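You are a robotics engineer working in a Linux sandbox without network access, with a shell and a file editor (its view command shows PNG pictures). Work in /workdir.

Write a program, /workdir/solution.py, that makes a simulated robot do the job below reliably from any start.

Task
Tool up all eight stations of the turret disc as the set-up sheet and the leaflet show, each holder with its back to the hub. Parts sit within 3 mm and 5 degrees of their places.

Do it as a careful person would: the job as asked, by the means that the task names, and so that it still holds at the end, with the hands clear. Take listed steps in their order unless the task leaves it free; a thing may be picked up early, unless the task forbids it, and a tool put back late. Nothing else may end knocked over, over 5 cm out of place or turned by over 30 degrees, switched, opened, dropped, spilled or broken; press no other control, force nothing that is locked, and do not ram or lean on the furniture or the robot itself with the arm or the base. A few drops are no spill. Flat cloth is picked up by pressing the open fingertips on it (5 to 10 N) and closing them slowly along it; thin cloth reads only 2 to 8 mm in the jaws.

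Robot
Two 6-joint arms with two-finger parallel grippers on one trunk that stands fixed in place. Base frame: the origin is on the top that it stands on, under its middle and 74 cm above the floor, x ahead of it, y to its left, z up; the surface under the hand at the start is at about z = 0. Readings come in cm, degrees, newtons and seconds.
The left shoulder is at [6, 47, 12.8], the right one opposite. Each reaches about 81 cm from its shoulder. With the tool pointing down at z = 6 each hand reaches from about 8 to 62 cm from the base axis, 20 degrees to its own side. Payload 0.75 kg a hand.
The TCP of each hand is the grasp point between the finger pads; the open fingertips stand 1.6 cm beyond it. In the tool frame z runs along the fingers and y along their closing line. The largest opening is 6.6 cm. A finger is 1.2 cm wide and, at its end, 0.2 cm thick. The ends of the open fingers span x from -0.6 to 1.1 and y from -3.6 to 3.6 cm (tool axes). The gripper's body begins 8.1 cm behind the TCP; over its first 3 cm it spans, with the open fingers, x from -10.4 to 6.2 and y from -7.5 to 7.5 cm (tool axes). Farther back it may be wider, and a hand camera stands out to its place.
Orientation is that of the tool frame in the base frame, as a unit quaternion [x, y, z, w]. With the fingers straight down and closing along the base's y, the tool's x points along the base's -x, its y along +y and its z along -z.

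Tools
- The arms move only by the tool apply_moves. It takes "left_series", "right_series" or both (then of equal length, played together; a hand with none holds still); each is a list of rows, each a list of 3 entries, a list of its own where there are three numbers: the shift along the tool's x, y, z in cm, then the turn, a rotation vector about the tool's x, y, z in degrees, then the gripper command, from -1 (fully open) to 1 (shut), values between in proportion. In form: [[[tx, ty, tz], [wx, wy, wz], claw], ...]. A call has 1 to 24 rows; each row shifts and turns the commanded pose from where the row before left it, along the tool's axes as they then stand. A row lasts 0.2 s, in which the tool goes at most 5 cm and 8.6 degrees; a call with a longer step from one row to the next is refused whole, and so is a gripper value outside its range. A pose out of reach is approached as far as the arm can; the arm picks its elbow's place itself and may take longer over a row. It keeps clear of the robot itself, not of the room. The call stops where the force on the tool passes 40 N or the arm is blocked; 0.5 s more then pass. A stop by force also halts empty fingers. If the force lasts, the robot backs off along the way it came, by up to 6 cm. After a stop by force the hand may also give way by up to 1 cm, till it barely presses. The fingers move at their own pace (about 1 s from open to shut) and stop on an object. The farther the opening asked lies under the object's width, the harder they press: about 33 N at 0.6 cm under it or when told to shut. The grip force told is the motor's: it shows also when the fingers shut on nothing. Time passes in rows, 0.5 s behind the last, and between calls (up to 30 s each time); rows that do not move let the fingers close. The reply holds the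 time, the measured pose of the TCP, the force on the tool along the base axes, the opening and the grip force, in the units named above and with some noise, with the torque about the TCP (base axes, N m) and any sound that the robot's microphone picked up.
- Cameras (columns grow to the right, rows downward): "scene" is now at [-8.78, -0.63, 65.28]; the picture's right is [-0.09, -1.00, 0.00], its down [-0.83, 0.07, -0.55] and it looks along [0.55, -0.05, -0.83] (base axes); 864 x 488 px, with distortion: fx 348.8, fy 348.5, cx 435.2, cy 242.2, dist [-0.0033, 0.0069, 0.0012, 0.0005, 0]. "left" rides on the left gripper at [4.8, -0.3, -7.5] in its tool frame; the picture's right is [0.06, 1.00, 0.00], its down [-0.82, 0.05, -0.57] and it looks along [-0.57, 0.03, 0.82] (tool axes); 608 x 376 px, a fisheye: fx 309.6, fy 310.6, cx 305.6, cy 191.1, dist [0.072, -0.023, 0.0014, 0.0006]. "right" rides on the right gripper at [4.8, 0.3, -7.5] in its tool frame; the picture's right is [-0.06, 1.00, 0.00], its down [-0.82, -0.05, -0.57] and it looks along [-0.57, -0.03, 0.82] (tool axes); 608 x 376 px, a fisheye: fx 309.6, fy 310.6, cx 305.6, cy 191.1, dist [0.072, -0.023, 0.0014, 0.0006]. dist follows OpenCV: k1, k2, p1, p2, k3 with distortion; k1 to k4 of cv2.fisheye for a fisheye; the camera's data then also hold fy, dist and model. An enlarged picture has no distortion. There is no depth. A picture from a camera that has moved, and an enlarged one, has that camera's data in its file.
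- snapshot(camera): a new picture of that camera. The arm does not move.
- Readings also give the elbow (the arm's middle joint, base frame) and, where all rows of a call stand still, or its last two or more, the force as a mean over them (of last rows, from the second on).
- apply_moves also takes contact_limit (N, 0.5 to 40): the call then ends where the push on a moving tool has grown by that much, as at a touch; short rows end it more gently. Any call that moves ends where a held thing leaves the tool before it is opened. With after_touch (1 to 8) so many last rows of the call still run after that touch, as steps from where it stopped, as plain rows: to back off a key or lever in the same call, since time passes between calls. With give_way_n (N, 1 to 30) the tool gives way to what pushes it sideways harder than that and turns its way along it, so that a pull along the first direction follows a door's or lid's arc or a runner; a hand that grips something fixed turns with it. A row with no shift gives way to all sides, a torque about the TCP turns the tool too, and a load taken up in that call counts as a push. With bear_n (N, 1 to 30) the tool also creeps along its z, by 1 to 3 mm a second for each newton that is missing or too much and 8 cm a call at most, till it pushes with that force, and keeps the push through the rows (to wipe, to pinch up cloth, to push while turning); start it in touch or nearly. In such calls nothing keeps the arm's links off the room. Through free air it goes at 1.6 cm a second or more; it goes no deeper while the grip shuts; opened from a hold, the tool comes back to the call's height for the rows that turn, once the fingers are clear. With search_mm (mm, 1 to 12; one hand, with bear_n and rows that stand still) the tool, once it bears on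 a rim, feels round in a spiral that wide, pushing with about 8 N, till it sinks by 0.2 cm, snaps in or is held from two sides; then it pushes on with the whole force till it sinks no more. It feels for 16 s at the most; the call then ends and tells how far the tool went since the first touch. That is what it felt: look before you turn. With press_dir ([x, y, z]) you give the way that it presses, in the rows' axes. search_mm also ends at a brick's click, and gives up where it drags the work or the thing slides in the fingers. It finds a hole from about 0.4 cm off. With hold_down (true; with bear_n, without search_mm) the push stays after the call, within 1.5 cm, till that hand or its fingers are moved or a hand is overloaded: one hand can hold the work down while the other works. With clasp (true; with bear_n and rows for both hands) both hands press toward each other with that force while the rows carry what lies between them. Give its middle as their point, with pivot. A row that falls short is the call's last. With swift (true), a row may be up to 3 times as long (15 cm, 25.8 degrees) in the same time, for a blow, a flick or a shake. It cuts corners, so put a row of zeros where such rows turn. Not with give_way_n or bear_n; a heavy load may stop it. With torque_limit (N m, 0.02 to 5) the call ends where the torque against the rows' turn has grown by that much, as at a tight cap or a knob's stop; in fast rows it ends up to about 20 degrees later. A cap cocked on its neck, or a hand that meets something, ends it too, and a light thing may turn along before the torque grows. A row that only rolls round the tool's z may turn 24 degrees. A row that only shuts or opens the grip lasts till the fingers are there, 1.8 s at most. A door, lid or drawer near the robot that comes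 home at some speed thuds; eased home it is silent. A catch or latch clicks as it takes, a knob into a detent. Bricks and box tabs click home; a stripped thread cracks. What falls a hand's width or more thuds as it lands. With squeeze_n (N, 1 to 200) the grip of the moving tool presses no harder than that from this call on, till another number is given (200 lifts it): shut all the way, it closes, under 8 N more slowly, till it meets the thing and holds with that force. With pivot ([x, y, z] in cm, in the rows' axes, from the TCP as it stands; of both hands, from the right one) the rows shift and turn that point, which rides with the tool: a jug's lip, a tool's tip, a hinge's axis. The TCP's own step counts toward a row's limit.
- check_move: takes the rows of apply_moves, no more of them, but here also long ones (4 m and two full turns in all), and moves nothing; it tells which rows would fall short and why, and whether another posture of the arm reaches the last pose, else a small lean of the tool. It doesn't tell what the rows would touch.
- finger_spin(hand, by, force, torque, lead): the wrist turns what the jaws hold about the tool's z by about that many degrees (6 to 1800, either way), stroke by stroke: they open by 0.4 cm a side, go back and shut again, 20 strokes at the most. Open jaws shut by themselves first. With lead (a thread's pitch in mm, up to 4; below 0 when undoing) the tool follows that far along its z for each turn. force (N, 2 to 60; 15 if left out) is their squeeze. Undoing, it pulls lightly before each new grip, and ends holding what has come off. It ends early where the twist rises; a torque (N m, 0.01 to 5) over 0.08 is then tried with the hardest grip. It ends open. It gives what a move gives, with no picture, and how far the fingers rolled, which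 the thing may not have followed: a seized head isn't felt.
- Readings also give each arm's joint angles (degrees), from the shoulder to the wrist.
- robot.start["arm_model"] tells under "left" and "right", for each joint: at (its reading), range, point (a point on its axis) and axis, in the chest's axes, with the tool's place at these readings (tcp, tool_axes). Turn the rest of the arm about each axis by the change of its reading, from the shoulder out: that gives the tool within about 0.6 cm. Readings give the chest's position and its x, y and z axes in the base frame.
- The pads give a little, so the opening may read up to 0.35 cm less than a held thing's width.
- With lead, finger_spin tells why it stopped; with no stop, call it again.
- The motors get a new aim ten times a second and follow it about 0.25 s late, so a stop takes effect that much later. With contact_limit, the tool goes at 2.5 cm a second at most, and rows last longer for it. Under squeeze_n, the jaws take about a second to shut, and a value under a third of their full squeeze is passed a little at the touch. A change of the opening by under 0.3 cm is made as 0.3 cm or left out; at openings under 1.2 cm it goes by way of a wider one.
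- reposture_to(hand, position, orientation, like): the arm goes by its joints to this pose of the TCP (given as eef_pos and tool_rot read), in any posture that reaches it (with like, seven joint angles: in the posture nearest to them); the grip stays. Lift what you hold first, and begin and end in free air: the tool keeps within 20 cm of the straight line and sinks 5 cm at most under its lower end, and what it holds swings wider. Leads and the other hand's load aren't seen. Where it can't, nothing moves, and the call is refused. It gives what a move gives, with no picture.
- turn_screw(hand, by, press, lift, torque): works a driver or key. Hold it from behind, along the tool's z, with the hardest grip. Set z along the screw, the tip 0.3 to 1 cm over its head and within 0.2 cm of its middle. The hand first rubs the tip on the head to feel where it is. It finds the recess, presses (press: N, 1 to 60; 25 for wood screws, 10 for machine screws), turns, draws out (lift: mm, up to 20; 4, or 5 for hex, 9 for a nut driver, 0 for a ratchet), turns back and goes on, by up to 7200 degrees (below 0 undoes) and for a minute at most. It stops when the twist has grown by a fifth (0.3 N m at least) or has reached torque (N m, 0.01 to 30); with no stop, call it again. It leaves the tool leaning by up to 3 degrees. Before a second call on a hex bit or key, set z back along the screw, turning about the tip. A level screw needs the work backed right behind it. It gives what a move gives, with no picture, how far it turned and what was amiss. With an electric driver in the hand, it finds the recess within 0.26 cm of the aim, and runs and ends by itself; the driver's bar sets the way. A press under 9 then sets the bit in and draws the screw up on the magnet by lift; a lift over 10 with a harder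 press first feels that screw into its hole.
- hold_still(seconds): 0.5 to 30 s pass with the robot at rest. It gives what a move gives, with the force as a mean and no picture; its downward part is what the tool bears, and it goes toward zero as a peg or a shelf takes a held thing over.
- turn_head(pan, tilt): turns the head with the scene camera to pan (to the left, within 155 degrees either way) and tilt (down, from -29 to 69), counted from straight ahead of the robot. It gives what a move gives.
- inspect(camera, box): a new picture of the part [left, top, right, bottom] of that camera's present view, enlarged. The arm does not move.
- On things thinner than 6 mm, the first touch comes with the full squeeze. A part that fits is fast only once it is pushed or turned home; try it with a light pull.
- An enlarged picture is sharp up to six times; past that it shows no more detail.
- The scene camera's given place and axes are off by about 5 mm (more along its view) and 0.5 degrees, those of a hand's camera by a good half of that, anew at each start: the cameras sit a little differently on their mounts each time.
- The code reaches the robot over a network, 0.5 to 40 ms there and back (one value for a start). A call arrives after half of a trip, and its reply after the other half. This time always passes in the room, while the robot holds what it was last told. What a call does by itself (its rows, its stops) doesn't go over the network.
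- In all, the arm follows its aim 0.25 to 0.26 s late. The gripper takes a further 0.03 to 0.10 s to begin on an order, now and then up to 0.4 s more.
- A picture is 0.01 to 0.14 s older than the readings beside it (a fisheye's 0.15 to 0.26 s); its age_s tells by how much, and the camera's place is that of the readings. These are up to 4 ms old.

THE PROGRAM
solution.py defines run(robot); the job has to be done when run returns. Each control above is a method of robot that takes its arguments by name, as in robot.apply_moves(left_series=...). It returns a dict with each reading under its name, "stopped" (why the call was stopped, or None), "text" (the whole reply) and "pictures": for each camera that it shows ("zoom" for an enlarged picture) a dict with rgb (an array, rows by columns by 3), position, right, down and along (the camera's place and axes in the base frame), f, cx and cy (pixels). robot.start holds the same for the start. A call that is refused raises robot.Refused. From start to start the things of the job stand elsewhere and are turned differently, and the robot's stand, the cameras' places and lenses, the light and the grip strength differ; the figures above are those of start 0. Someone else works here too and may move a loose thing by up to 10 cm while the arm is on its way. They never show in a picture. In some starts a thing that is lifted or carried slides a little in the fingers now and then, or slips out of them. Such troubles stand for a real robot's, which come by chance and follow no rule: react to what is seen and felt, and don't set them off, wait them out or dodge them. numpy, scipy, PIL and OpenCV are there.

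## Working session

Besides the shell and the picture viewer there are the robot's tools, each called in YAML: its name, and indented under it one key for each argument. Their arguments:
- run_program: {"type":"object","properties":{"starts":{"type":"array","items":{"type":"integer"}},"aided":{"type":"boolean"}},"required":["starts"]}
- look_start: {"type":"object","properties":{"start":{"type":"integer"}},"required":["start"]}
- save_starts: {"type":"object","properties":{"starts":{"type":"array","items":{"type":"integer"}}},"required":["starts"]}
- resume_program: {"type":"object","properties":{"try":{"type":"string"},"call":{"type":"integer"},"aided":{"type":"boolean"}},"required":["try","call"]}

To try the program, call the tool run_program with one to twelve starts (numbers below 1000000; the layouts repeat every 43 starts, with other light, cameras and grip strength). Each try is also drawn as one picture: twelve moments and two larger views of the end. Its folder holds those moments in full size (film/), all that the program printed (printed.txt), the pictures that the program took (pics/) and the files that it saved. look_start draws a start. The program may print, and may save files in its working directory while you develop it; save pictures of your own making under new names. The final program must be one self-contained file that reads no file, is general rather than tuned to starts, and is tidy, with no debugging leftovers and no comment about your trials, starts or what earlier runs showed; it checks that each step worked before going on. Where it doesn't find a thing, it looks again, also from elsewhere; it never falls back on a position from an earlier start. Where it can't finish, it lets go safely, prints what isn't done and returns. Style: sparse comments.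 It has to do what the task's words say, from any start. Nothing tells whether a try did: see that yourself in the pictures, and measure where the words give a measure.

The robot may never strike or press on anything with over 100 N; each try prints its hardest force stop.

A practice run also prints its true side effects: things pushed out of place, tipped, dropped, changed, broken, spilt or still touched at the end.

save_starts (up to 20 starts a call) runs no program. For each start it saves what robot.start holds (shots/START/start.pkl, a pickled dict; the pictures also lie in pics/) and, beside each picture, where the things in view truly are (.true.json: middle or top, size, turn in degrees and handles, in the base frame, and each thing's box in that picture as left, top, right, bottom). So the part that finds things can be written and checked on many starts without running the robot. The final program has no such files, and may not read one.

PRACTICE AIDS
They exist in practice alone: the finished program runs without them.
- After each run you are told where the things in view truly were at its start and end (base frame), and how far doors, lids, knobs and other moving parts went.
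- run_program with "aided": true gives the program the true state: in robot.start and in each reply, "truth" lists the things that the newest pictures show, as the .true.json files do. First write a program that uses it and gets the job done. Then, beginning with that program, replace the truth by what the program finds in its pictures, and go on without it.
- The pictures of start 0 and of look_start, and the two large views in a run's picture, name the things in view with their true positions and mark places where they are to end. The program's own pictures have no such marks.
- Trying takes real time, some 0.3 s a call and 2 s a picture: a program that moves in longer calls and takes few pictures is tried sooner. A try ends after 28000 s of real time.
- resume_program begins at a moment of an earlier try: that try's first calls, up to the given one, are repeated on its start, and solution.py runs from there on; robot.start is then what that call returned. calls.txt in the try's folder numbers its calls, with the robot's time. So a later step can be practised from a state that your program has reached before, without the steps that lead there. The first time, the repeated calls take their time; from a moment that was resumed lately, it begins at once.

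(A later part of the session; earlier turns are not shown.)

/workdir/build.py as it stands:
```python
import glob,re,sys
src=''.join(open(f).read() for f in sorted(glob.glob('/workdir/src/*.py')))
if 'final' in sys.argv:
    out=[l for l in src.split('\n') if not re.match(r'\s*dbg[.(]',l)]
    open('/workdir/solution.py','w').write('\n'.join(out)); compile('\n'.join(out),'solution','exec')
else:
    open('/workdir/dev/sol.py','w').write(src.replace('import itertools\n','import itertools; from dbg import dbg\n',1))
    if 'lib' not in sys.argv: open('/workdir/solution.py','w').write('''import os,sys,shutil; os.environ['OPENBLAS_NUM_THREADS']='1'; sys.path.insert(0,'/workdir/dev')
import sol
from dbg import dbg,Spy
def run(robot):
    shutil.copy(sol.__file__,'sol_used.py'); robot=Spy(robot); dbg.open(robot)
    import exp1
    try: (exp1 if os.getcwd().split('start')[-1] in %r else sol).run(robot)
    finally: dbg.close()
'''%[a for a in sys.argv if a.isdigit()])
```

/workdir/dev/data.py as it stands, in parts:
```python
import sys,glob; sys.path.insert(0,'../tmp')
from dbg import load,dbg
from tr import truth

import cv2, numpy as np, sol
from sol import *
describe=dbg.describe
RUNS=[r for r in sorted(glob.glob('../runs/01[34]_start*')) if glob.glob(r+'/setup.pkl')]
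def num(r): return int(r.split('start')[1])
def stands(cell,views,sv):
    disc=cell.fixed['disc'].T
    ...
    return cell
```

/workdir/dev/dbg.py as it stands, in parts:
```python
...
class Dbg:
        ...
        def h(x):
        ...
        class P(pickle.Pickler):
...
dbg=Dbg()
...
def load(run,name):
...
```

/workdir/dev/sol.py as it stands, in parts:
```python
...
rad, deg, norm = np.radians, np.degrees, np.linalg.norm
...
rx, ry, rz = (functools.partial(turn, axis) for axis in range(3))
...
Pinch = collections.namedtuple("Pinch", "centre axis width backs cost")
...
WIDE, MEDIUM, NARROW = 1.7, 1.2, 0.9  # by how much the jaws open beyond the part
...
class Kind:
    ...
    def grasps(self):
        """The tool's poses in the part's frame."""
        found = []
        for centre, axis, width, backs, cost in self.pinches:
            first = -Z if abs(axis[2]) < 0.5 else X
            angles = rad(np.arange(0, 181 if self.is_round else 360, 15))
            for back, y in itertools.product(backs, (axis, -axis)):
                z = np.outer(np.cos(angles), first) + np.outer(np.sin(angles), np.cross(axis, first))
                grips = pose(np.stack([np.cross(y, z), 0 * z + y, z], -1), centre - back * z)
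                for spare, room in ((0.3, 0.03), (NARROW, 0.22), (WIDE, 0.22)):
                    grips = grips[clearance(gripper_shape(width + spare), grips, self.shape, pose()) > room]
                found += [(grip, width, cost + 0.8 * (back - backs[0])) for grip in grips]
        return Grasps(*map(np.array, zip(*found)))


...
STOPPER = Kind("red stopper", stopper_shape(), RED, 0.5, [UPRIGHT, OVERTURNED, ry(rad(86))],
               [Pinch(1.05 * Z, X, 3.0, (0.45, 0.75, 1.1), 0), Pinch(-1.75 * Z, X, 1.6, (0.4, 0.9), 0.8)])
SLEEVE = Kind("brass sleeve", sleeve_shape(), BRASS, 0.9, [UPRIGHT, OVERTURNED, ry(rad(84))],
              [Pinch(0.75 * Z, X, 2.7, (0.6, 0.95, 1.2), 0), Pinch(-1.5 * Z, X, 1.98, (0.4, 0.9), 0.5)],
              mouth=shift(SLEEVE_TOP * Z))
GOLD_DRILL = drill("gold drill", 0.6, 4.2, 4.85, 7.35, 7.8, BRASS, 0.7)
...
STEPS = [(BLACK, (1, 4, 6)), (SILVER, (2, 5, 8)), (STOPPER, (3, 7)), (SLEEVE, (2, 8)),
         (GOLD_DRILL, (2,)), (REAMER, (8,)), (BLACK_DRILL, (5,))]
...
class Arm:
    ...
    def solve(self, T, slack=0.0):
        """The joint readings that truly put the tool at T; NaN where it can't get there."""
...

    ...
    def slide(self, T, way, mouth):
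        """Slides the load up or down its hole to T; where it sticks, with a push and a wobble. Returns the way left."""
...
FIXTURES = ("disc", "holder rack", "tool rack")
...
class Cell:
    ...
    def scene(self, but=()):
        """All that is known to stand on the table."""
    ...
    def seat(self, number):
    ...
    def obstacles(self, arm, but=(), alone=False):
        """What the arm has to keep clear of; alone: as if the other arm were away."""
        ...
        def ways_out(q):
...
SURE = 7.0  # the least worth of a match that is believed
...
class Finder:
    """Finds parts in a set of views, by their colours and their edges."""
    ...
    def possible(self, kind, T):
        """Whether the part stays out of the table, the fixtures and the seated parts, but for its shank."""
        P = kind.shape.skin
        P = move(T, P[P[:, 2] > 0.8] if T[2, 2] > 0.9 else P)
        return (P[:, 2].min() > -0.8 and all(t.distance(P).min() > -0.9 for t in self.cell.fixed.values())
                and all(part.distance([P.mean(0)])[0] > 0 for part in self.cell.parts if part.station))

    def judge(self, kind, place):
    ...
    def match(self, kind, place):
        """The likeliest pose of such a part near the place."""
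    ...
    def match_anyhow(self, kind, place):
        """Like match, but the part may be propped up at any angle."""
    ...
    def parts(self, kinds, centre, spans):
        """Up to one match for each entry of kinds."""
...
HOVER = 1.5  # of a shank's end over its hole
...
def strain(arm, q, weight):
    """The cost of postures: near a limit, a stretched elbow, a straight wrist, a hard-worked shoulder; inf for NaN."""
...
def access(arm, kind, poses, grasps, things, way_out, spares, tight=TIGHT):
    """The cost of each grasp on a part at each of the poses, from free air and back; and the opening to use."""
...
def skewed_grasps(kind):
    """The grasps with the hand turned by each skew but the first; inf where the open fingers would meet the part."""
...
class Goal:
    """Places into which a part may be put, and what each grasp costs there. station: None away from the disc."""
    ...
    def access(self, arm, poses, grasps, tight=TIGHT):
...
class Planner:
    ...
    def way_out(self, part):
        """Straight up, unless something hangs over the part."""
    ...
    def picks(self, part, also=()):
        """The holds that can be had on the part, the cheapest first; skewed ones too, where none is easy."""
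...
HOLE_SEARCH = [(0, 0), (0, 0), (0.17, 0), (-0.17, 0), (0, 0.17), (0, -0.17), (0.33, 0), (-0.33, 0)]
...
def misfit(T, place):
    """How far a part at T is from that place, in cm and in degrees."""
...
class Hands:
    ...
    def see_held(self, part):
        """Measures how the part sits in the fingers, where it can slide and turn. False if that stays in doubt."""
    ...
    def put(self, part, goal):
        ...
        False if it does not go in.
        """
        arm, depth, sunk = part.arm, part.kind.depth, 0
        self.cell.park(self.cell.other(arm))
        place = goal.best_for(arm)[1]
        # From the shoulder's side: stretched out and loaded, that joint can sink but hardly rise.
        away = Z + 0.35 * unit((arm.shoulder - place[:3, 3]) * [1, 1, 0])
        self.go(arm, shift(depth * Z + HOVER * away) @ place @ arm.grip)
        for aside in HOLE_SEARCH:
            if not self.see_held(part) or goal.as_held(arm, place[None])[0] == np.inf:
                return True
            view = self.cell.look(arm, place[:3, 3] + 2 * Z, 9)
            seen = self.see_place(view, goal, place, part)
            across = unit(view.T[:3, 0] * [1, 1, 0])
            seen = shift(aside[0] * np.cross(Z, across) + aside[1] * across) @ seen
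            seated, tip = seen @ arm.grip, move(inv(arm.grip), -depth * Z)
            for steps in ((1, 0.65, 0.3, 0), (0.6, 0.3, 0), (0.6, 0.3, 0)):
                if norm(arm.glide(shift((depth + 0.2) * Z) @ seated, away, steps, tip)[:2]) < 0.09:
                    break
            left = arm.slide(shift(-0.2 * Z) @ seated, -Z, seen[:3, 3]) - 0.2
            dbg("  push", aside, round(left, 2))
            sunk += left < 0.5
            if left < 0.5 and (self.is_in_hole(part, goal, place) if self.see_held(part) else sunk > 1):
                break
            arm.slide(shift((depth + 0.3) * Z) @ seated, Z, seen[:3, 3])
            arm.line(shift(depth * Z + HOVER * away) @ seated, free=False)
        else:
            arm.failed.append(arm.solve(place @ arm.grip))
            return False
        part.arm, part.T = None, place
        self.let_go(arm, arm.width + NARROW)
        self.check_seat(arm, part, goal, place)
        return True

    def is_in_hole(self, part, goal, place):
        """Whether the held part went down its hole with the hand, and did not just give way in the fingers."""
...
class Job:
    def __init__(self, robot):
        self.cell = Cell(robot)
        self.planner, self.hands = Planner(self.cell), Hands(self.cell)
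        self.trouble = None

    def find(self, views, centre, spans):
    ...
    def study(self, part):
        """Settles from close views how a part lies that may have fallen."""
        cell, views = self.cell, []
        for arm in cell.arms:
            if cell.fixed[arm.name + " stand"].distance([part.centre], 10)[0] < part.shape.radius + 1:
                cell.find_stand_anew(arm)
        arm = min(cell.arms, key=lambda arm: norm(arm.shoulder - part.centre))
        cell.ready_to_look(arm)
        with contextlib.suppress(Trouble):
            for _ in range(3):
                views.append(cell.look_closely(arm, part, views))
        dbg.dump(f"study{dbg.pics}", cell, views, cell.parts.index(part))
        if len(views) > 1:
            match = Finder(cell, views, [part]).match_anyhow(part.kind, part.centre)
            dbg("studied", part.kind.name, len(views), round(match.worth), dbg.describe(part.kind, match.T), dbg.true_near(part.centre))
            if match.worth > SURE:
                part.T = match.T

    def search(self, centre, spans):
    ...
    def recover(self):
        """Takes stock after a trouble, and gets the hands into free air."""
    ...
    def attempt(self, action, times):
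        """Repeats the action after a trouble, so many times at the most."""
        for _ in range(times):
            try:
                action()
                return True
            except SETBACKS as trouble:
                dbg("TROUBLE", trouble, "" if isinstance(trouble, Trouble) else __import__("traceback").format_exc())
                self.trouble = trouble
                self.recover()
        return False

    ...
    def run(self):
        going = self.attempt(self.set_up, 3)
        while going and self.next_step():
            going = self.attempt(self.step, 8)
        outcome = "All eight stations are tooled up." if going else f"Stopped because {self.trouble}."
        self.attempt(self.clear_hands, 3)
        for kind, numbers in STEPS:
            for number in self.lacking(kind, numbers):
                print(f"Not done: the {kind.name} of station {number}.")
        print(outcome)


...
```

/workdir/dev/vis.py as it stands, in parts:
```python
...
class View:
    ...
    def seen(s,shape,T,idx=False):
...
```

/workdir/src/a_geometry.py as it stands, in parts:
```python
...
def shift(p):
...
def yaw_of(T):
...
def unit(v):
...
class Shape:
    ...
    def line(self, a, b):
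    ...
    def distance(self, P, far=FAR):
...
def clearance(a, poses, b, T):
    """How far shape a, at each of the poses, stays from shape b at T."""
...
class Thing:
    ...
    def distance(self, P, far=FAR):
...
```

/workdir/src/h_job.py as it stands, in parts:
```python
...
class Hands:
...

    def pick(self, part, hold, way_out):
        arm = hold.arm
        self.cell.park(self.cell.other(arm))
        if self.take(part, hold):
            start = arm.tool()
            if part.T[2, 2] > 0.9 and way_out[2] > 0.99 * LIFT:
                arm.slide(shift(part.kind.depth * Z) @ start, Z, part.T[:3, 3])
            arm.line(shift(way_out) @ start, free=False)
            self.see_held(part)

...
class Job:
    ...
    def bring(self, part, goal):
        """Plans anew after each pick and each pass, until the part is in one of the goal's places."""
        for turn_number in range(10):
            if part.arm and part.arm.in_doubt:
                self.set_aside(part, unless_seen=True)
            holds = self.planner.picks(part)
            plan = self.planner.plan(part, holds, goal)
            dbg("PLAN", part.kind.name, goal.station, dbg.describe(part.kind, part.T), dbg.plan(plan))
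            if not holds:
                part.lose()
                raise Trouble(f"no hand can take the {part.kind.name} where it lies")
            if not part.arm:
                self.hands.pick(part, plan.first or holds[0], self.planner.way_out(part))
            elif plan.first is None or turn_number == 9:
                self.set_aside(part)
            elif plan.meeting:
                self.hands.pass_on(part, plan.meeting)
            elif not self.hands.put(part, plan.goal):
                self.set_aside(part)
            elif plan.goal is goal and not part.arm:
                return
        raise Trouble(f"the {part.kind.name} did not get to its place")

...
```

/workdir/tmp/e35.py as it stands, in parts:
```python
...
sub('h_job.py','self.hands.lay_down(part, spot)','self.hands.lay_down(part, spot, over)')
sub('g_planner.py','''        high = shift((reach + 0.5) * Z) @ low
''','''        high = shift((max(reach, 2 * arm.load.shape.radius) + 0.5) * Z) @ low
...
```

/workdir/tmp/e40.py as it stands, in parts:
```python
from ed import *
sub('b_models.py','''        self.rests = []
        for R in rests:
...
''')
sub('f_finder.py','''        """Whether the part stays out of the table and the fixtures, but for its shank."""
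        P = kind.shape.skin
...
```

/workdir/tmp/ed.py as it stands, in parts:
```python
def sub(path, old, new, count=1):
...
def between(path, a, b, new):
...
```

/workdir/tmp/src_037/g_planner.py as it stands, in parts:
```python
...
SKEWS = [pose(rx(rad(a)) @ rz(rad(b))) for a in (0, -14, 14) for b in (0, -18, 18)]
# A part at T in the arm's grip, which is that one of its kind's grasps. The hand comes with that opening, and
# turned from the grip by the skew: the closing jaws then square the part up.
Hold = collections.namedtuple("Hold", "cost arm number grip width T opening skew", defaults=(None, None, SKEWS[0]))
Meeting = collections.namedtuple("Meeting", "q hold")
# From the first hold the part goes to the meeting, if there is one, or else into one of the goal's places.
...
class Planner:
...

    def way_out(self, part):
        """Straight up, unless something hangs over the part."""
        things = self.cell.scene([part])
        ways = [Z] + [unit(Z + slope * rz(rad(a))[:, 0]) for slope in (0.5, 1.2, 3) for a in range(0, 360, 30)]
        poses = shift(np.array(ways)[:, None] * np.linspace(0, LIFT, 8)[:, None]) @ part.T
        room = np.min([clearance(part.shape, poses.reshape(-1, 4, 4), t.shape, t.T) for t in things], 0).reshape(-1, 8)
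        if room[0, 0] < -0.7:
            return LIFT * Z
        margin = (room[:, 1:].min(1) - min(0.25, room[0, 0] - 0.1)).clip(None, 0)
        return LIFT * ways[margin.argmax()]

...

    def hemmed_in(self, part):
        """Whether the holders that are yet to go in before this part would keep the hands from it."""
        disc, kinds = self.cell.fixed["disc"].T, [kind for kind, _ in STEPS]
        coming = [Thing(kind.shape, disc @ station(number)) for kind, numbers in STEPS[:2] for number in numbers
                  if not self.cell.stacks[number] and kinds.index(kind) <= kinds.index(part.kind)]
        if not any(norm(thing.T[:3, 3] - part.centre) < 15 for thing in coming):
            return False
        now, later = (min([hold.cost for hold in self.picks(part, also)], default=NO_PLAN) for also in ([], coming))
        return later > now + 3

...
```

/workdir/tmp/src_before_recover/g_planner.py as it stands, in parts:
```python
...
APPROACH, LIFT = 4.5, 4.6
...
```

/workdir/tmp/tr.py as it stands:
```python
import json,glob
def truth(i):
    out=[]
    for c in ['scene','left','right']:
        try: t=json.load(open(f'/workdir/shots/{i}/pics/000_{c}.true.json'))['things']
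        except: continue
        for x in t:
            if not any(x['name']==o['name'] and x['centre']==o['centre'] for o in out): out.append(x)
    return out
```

View /workdir/tmp/m1.png

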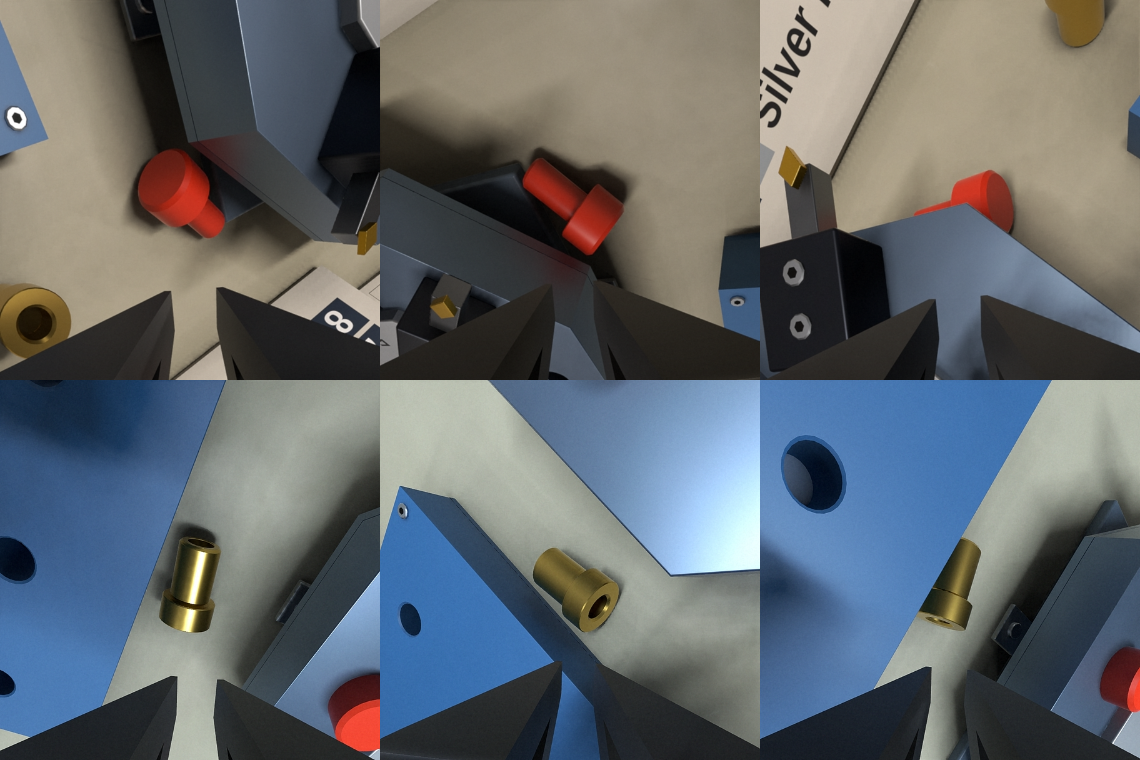

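```bash
cd /workdir/tmp && cat ed.py && cat > e50.py <<'EOF'
from ed import *
sub('b_models','''            angles = rad(np.arange(0, 181 if self.is_round else 360, 15))
''','''            angles = rad(np.arange(0, 360 if not self.is_round else 1 if axis[2] else 181, 15))
''')
sub('b_models','''               [Pinch(1.05 * Z, X, 3.0, (0.45, 0.75, 1.1), 0), Pinch(-1.75 * Z, X, 1.6, (0.4, 0.9), 0.8)])
''','''               [Pinch(1.05 * Z, X, 3.0, (0.45, 0.75, 1.1), 0), Pinch(-1.75 * Z, X, 1.6, (0.4, 0.9), 0.8),
                Pinch(-0.53 * Z, Z, 4.66, (0.5, 0.9, 1.3), 3)])
''')
sub('b_models','''              [Pinch(0.75 * Z, X, 2.7, (0.6, 0.95, 1.2), 0), Pinch(-1.5 * Z, X, 1.98, (0.4, 0.9), 0.5)],
''','''              [Pinch(0.75 * Z, X, 2.7, (0.6, 0.95, 1.2), 0), Pinch(-1.5 * Z, X, 1.98, (0.4, 0.9), 0.5),
               Pinch(-0.65 * Z, Z, 3.7, (0.5, 0.9, 1.2), 3)],
''')
sub('f_finder','''        return (P[:, 2].min() > -0.8 and all(t.distance(P).min() > -0.9 for t in self.cell.fixed.values())
''','''        return (P[:, 2].min() > -0.8
                and all(t.distance(P).min() > (-0.9 if n in FIXTURES else -1.7) for n, t in self.cell.fixed.items())
''')
sub('h_job','''            if match.worth > SURE:
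                part.T = match.T
''','''            part.T = match.T if match.worth > SURE / 2 else None
''')
sub('h_job','''        for aside in HOLE_SEARCH:
            if not self.see_held(part) or''','''        for aside in HOLE_SEARCH:
            grip = arm.grip
            if not self.see_held(part) or''')
sub('h_job','''            left = arm.slide(shift(-0.2 * Z) @ seated, -Z, seen[:3, 3]) - 0.2
            dbg("  push", aside, round(left, 2))
            sunk += left < 0.5
            if left < 0.5 and (self.is_in_hole(part, goal, place) if self.see_held(part) else sunk > 1):
                break
            arm.slide(shift((depth + 0.3) * Z) @ seated, Z, seen[:3, 3])
            arm.line(shift(depth * Z + HOVER * away) @ seated, free=False)
''','''            if misfit(arm.grip, grip)[1] > 4:  # it has turned in the fingers, and may still be turning
                continue
            left = arm.slide(shift(-0.2 * Z) @ seated, -Z, seen[:3, 3]) - 0.2
            dbg("  push", aside, round(left, 2))
            sunk, measured = sunk + (left < 0.5), self.see_held(part)
            if left < 0.5 and (self.is_in_hole(part, goal, place) if measured else sunk > 1):
                break
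            if arm.slide(shift((depth + 0.3) * Z) @ seen @ arm.grip, Z, seen[:3, 3]) > 0.9:
                arm.failed.append(arm.q)  # wedged: let go, it may still drop in
                break
            arm.line(shift(depth * Z + HOVER * away) @ seen @ arm.grip, free=False)
''')
sub('h_job','''                self.trouble = trouble
                self.recover()
''','''                print(f"Setback: {trouble}.")
                self.recover()
''')
sub('h_job','''        self.trouble = None
''','')
sub('h_job','''        outcome = "All eight stations are tooled up." if going else f"Stopped because {self.trouble}."
''','')
sub('h_job','''        print(outcome)
''','''        print("All eight stations are tooled up." if going else "The job is not finished.")
''')
EOF
python3 e50.py && cd .. && python3 build.py lib && cd dev && cat > t_e.py <<'EOF'
from data import *
import dbg as D, time, pickle
kinds={k.name:k for k,_ in STEPS}
for run,name in (('041_start317','study285'),('041_start311','study408')):
    cell,views,i=D.load('../runs/'+run,name)
    for p in cell.parts: p.kind=kinds[p.kind.name]; p.shape=p.kind.shape
    part=cell.parts[i]
    part.T=Finder(cell,views,[part]).match_anyhow(part.kind,part.centre).T
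    pl=Planner(cell); t=time.time(); holds=pl.picks(part)
    print(run,describe(part.kind,part.T),len(holds),[(h.arm.name,h.width,round(h.cost,1)) for h in holds[:5]],pl.way_out(part).round(1))
    n=3 if part.kind is STOPPER else 8
    plan=pl.plan(part,holds,Goal(cell,part,cell.seat(n),n)); print(D.dbg.plan(plan),time.time()-t)
EOF
python3 t_e.py
```

```text
def sub(path, old, new, count=1):
    path='/workdir/src/'+path
    s=open(path).read(); assert s.count(old)>=1, (path, old[:60]); assert count!=1 or s.count(old)==1,(path,old[:60],s.count(old))
    open(path,'w').write(s.replace(old,new))
def between(path, a, b, new):
    path='/workdir/src/'+path
    s=open(path).read(); i=s.index(a); j=s.index(b,i) if b else len(s); open(path,'w').write(s[:i]+new+s[j:])Traceback (most recent call last):
  File "/workdir/tmp/e50.py", line 2, in <module>
    sub('b_models','''            angles = rad(np.arange(0, 181 if self.is_round else 360, 15))
    ~~~^^^^^^^^^^^^^^^^^^^^^^^^^^^^^^^^^^^^^^^^^^^^^^^^^^^^^^^^^^^^^^^^^^^^^^^^^^^^^^^^^^^^^^^^
    ''','''            angles = rad(np.arange(0, 360 if not self.is_round else 1 if axis[2] else 181, 15))
    ^^^^^^^^^^^^^^^^^^^^^^^^^^^^^^^^^^^^^^^^^^^^^^^^^^^^^^^^^^^^^^^^^^^^^^^^^^^^^^^^^^^^^^^^^^^^^^^^^^^^^^
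    ''')
    ^^^^
  File "/workdir/tmp/ed.py", line 3, in sub
    s=open(path).read(); assert s.count(old)>=1, (path, old[:60]); assert count!=1 or s.count(old)==1,(path,old[:60],s.count(old))
      ~~~~^^^^^^
FileNotFoundError: [Errno 2] No such file or directory: '/workdir/src/b_models'
python3.13: can't open file '/workdir/tmp/t_e.py': [Errno 2] No such file or directory
```

```bash
cd /workdir/tmp && sed -i "s/sub('b_models'/sub('b_models.py'/; s/sub('f_finder'/sub('f_finder.py'/; s/sub('h_job'/sub('h_job.py'/" e50.py && python3 e50.py && cd .. && python3 build.py lib && cd dev && cat > t_e.py <<'EOF'
from data import *
import dbg as D, time, pickle
kinds={k.name:k for k,_ in STEPS}
for run,name in (('041_start317','study285'),('041_start311','study408')):
    cell,views,i=D.load('../runs/'+run,name)
    for p in cell.parts: p.kind=kinds[p.kind.name]; p.shape=p.kind.shape
    part=cell.parts[i]
    part.T=Finder(cell,views,[part]).match_anyhow(part.kind,part.centre).T
    pl=Planner(cell); t=time.time(); holds=pl.picks(part)
    print(run,describe(part.kind,part.T),len(holds),[(h.arm.name,h.width,round(h.cost,1)) for h in holds[:5]],pl.way_out(part).round(1))
    n=3 if part.kind is STOPPER else 8
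    plan=pl.plan(part,holds,Goal(cell,part,cell.seat(n),n)); print(D.dbg.plan(plan),time.time()-t)
EOF
python3 t_e.py
```

```text
041_start317 at [40.  -2.   1.4], leaning 76, turned -31 0 [] [0.  0.  4.6]
NONE 3.738520383834839
041_start311 at [36.1 18.1  1.2], leaning 83, turned -168 6 [('left', np.float64(3.7), np.float64(7.5)), ('left', np.float64(3.7), np.float64(7.7)), ('left', np.float64(3.7), np.float64(7.7)), ('left', np.float64(3.7), np.float64(9.0)), ('left', np.float64(3.7), np.float64(9.0))] [0.  0.  4.6]
cost 14.3 left w3.7 lean7 c7.5 > right w2.7 lean82 c0.2 5.440772294998169
```

```bash
cd /workdir/dev && cat > t_e.py <<'EOF'
from data import *
import dbg as D, time, pickle
kinds={k.name:k for k,_ in STEPS}
cell,views,i=D.load('../runs/041_start317','study285')
for p in cell.parts: p.kind=kinds[p.kind.name]; p.shape=p.kind.shape
part=cell.parts[i]; kind=part.kind
part.T=Finder(cell,views,[part]).match_anyhow(part.kind,part.centre).T
print(part.T.round(2), {n:(t.T[:2,3].round(1),round(deg(yaw_of(t.T)))) for n,t in cell.fixed.items()})
print('part room',[(n,clearance(part.shape,part.T[None],t.shape,t.T).round(2)) for n,t in cell.fixed.items()])
poses=part.T@kind.spins
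for arm in cell.arms:
    things=cell.obstacles(arm,[part],alone=True)
    out=[]
    for sk,g in zip(range(9),[kind.grasps]+skewed_grasps(kind)):
        tools=(poses[:,None]@g.grips); W=np.broadcast_to(g.widths,tools.shape[:2]).ravel(); C=np.broadcast_to(g.costs,tools.shape[:2]).ravel(); tools=tools.reshape(-1,4,4)
        q=arm.solve(tools); ok=np.isfinite(strain(arm,q,0.5))&np.isfinite(C)&(tools[:,2,2]<-0.17)
        for w in set(W[ok]):
            k=np.flatnonzero(ok&(W==w)); room=arm.clearance(q[k],things,w+(NARROW if sk==0 else WIDE))
            j=room.argmax(); out.append((round(room[j],2),sk,w,tools[k[j],:3,2].round(2)))
    print(arm.name,sorted(out,key=lambda o:-o[0])[:6])
EOF
python3 t_e.py
```

```text
[[ 0.54 -0.43 -0.72 39.57]
 [-0.32  0.69 -0.65 -2.4 ]
 [ 0.78  0.58  0.23  1.57]
 [ 0.    0.    0.    1.  ]] {'post': (array([0., 0.]), 0), 'left': (array([ 6., 47.]), 0), 'right': (array([  6., -47.]), 0), 'disc': (array([31.6, 10.3]), 0), 'holder rack': (array([29.5, 39.2]), 0), 'tool rack': (array([ 28.7, -20.6]), 0), 'left stand': (array([61.7, 33.9]), 1), 'right stand': (array([ 59. , -12.1]), 3)}
part room [('post', array([3.])), ('left', array([3.])), ('right', array([3.])), ('disc', array([0.3])), ('holder rack', array([3.])), ('tool rack', array([3.])), ('left stand', array([3.])), ('right stand', array([3.]))]
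left [(np.float64(-1.15), 7, np.float64(3.0), array([ 0.69,  0.29, -0.67])), (np.float64(-1.16), 3, np.float64(4.66), array([ 0.1 , -0.1 , -0.99])), (np.float64(-1.28), 0, np.float64(4.66), array([-0.08, -0.26, -0.96])), (np.float64(-1.35), 6, np.float64(3.0), array([ 0.78,  0.21, -0.59])), (np.float64(-1.42), 2, np.float64(4.66), array([-0.08, -0.26, -0.96])), (np.float64(-1.47), 8, np.float64(4.66), array([-0.25, -0.41, -0.88]))]
right [(np.float64(0.31), 7, np.float64(4.66), array([-0.35,  0.47, -0.81])), (np.float64(0.28), 6, np.float64(4.66), array([-0.22,  0.28, -0.93])), (np.float64(0.18), 3, np.float64(4.66), array([-0.22,  0.28, -0.93])), (np.float64(-0.07), 8, np.float64(4.66), array([-0.22,  0.28, -0.93])), (np.float64(-0.11), 5, np.float64(4.66), array([-0.22,  0.28, -0.93])), (np.float64(-0.26), 8, np.float64(3.0), array([-0.11,  0.58, -0.81]))]
```

```bash
cd /workdir/dev && cat >> t_e.py <<'EOF'
arm=cell.arms[1]; things=cell.obstacles(arm,[part],alone=True)
for way in [Z]+[unit(Z+s*rz(rad(a))[:,0]) for s in (0.5,1.2) for a in (-90,-60,-30)]:
    n=0;best=np.inf
    for g in skewed_grasps(kind):
        c,o=access(arm,kind,poses,g,things,LIFT*way,(WIDE,)); n+=np.isfinite(c).sum(); best=min(best,c.min())
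    print(way.round(2),n,round(best,1))
EOF
python3 t_e.py | tail -7
```

```text
[0. 0. 1.] 0 inf
[ 0.   -0.45  0.89] 3 8.3
[ 0.22 -0.39  0.89] 6 8.0
[ 0.39 -0.22  0.89] 5 8.0
[ 0.   -0.77  0.64] 6 8.0
[ 0.38 -0.67  0.64] 5 8.0
[ 0.67 -0.38  0.64] 0 inf
```

```bash
cd /workdir/tmp && cat > e51.py <<'EOF'
from ed import *
between('g_planner.py','    def way_out(self, part):','    def hemmed_in(','''    def ways_out(self, part):
        """The steps that lift the part: straight up unless something hangs over it, and two that slant to most room."""
        things = self.cell.scene([part])
        ways = unit(Z + np.array([0 * Z] + [slope * rz(rad(a))[:, 0] for slope in (0.5, 1.2, 3) for a in range(0, 360, 30)]))
        poses = shift(ways[:, None] * np.linspace(0, LIFT, 8)[:, None]) @ part.T
        room = np.min([clearance(part.shape, poses.reshape(-1, 4, 4), t.shape, t.T) for t in things], 0).reshape(-1, 8)
        if room[0, 0] < -0.7:
            return [LIFT * Z]
        margin = (room[:, 1:].min(1) - min(0.25, room[0, 0] - 0.1)).clip(None, 0)
        return LIFT * ways[[margin.argmax(), *np.argsort(-room.mean(1) - ways[:, 2] - 10 * margin)[:2]]]

    def picks(self, part, also=()):
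        """The holds that can be had on the part, the cheapest first; skewed ones too, where none is easy."""
        if part.arm:
            return [Hold(0, part.arm, None, part.arm.grip, part.arm.width)]
        kind, poses = part.kind, part.T @ part.kind.spins

        def holds_with(grasps, skew, spares):
            for arm in self.cell.arms:
                things = self.cell.obstacles(arm, [part], alone=True) + list(also)
                costs, openings = access(arm, kind, poses, grasps, things, way_out, spares)
                for j, (i, grip, width) in enumerate(zip(costs.argmin(0), kind.grasps.grips, grasps.widths)):
                    if costs[i, j] < np.inf:
                        yield Hold(costs[i, j], arm, j, grip, width, poses[i], openings[i, j], skew, way_out)

        for way_out in self.ways_out(part):
            holds = list(holds_with(kind.grasps, SKEWS[0], (WIDE, NARROW)))
            if not any(hold.cost < 4.5 for hold in holds):
                for grasps, skew in zip(skewed_grasps(kind), SKEWS[1:]):
                    holds += holds_with(grasps, skew, (WIDE,))
            if holds:
                break
        return sorted(holds, key=lambda hold: hold.cost)[:150]

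''')
sub('g_planner.py','''        ways = unit(Z + np.array([0 * Z] + [slope * rz(rad(a))[:, 0] for slope in (0.5, 1.2, 3) for a in range(0, 360, 30)]))
''','''        ways = np.vstack([Z] + [unit(Z + slope * rz(rad(range(0, 360, 30)))[..., 0]) for slope in (0.5, 1.2, 3)])
''')
sub('g_planner.py','''# turned from the grip by the skew: the closing jaws then square the part up.
Hold = collections.namedtuple("Hold", "cost arm number grip width T opening skew", defaults=(None, None, SKEWS[0]))
''','''# turned from the grip by the skew: the closing jaws then square the part up. It leaves by the way out.
Hold = collections.namedtuple("Hold", "cost arm number grip width T opening skew way_out",
                              defaults=(None, None, SKEWS[0], None))
''')
sub('h_job.py','''    def pick(self, part, hold, way_out):
        arm = hold.arm
''','''    def pick(self, part, hold):
        arm, way_out = hold.arm, hold.way_out
''')
sub('h_job.py','''plan.first or holds[0], self.planner.way_out(part))''','''plan.first or holds[0])''')
EOF
python3 e51.py && cd .. && python3 build.py lib && cd dev && cat > t_e.py <<'EOF'
from data import *
import dbg as D, time, pickle
kinds={k.name:k for k,_ in STEPS}
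for run,name in (('041_start317','study285'),('041_start311','study408')):
    cell,views,i=D.load('../runs/'+run,name)
    for p in cell.parts: p.kind=kinds[p.kind.name]; p.shape=p.kind.shape
    part=cell.parts[i]
    part.T=Finder(cell,views,[part]).match_anyhow(part.kind,part.centre).T
    pl=Planner(cell); t=time.time(); holds=pl.picks(part)
    print(run,describe(part.kind,part.T),len(holds),[(h.arm.name,float(h.width),round(float(h.cost),1),h.way_out.round(1)) for h in holds[:2]],pl.ways_out(part).round(1))
    n=3 if part.kind is STOPPER else 8
    plan=pl.plan(part,holds,Goal(cell,part,cell.seat(n),n)); print(D.dbg.plan(plan),time.time()-t)
EOF
python3 t_e.py; grep -n "way_out" ../dev/dbg.py ../dev/exp1.py
```

```text
041_start317 at [40.  -2.   1.4], leaning 76, turned -31 5 [('right', 4.66, 8.0, array([ 1.8, -3.1,  2.9])), ('right', 4.66, 8.4, array([ 1.8, -3.1,  2.9]))] [[ 0.   0.   4.6]
 [ 1.8 -3.1  2.9]
 [-0.  -3.5  2.9]]
cost 13.8 right w4.7 lean25 c8.0 > left w3.0 lean50 c0.3 10.58564829826355
041_start311 at [36.1 18.1  1.2], leaning 83, turned -168 6 [('left', 3.7, 7.5, array([0. , 0. , 4.6])), ('left', 3.7, 7.7, array([0. , 0. , 4.6]))] [[ 0.   0.   4.6]
 [ 1.  -1.8  4.1]
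 [-1.  -1.8  4.1]]
cost 14.3 left w3.7 lean7 c7.5 > right w2.7 lean82 c0.2 4.968773126602173
```

```bash
cd /workdir && sed -i 's/going = self.attempt(self.step, 8)/going = self.attempt(self.step, 12)/' src/h_job.py && python3 build.py 303 305 311 315 317 320 321 322 323 324 325 326 && awk 'length>120 && !/dbg/' dev/sol.py
```

```text
(no output)
```

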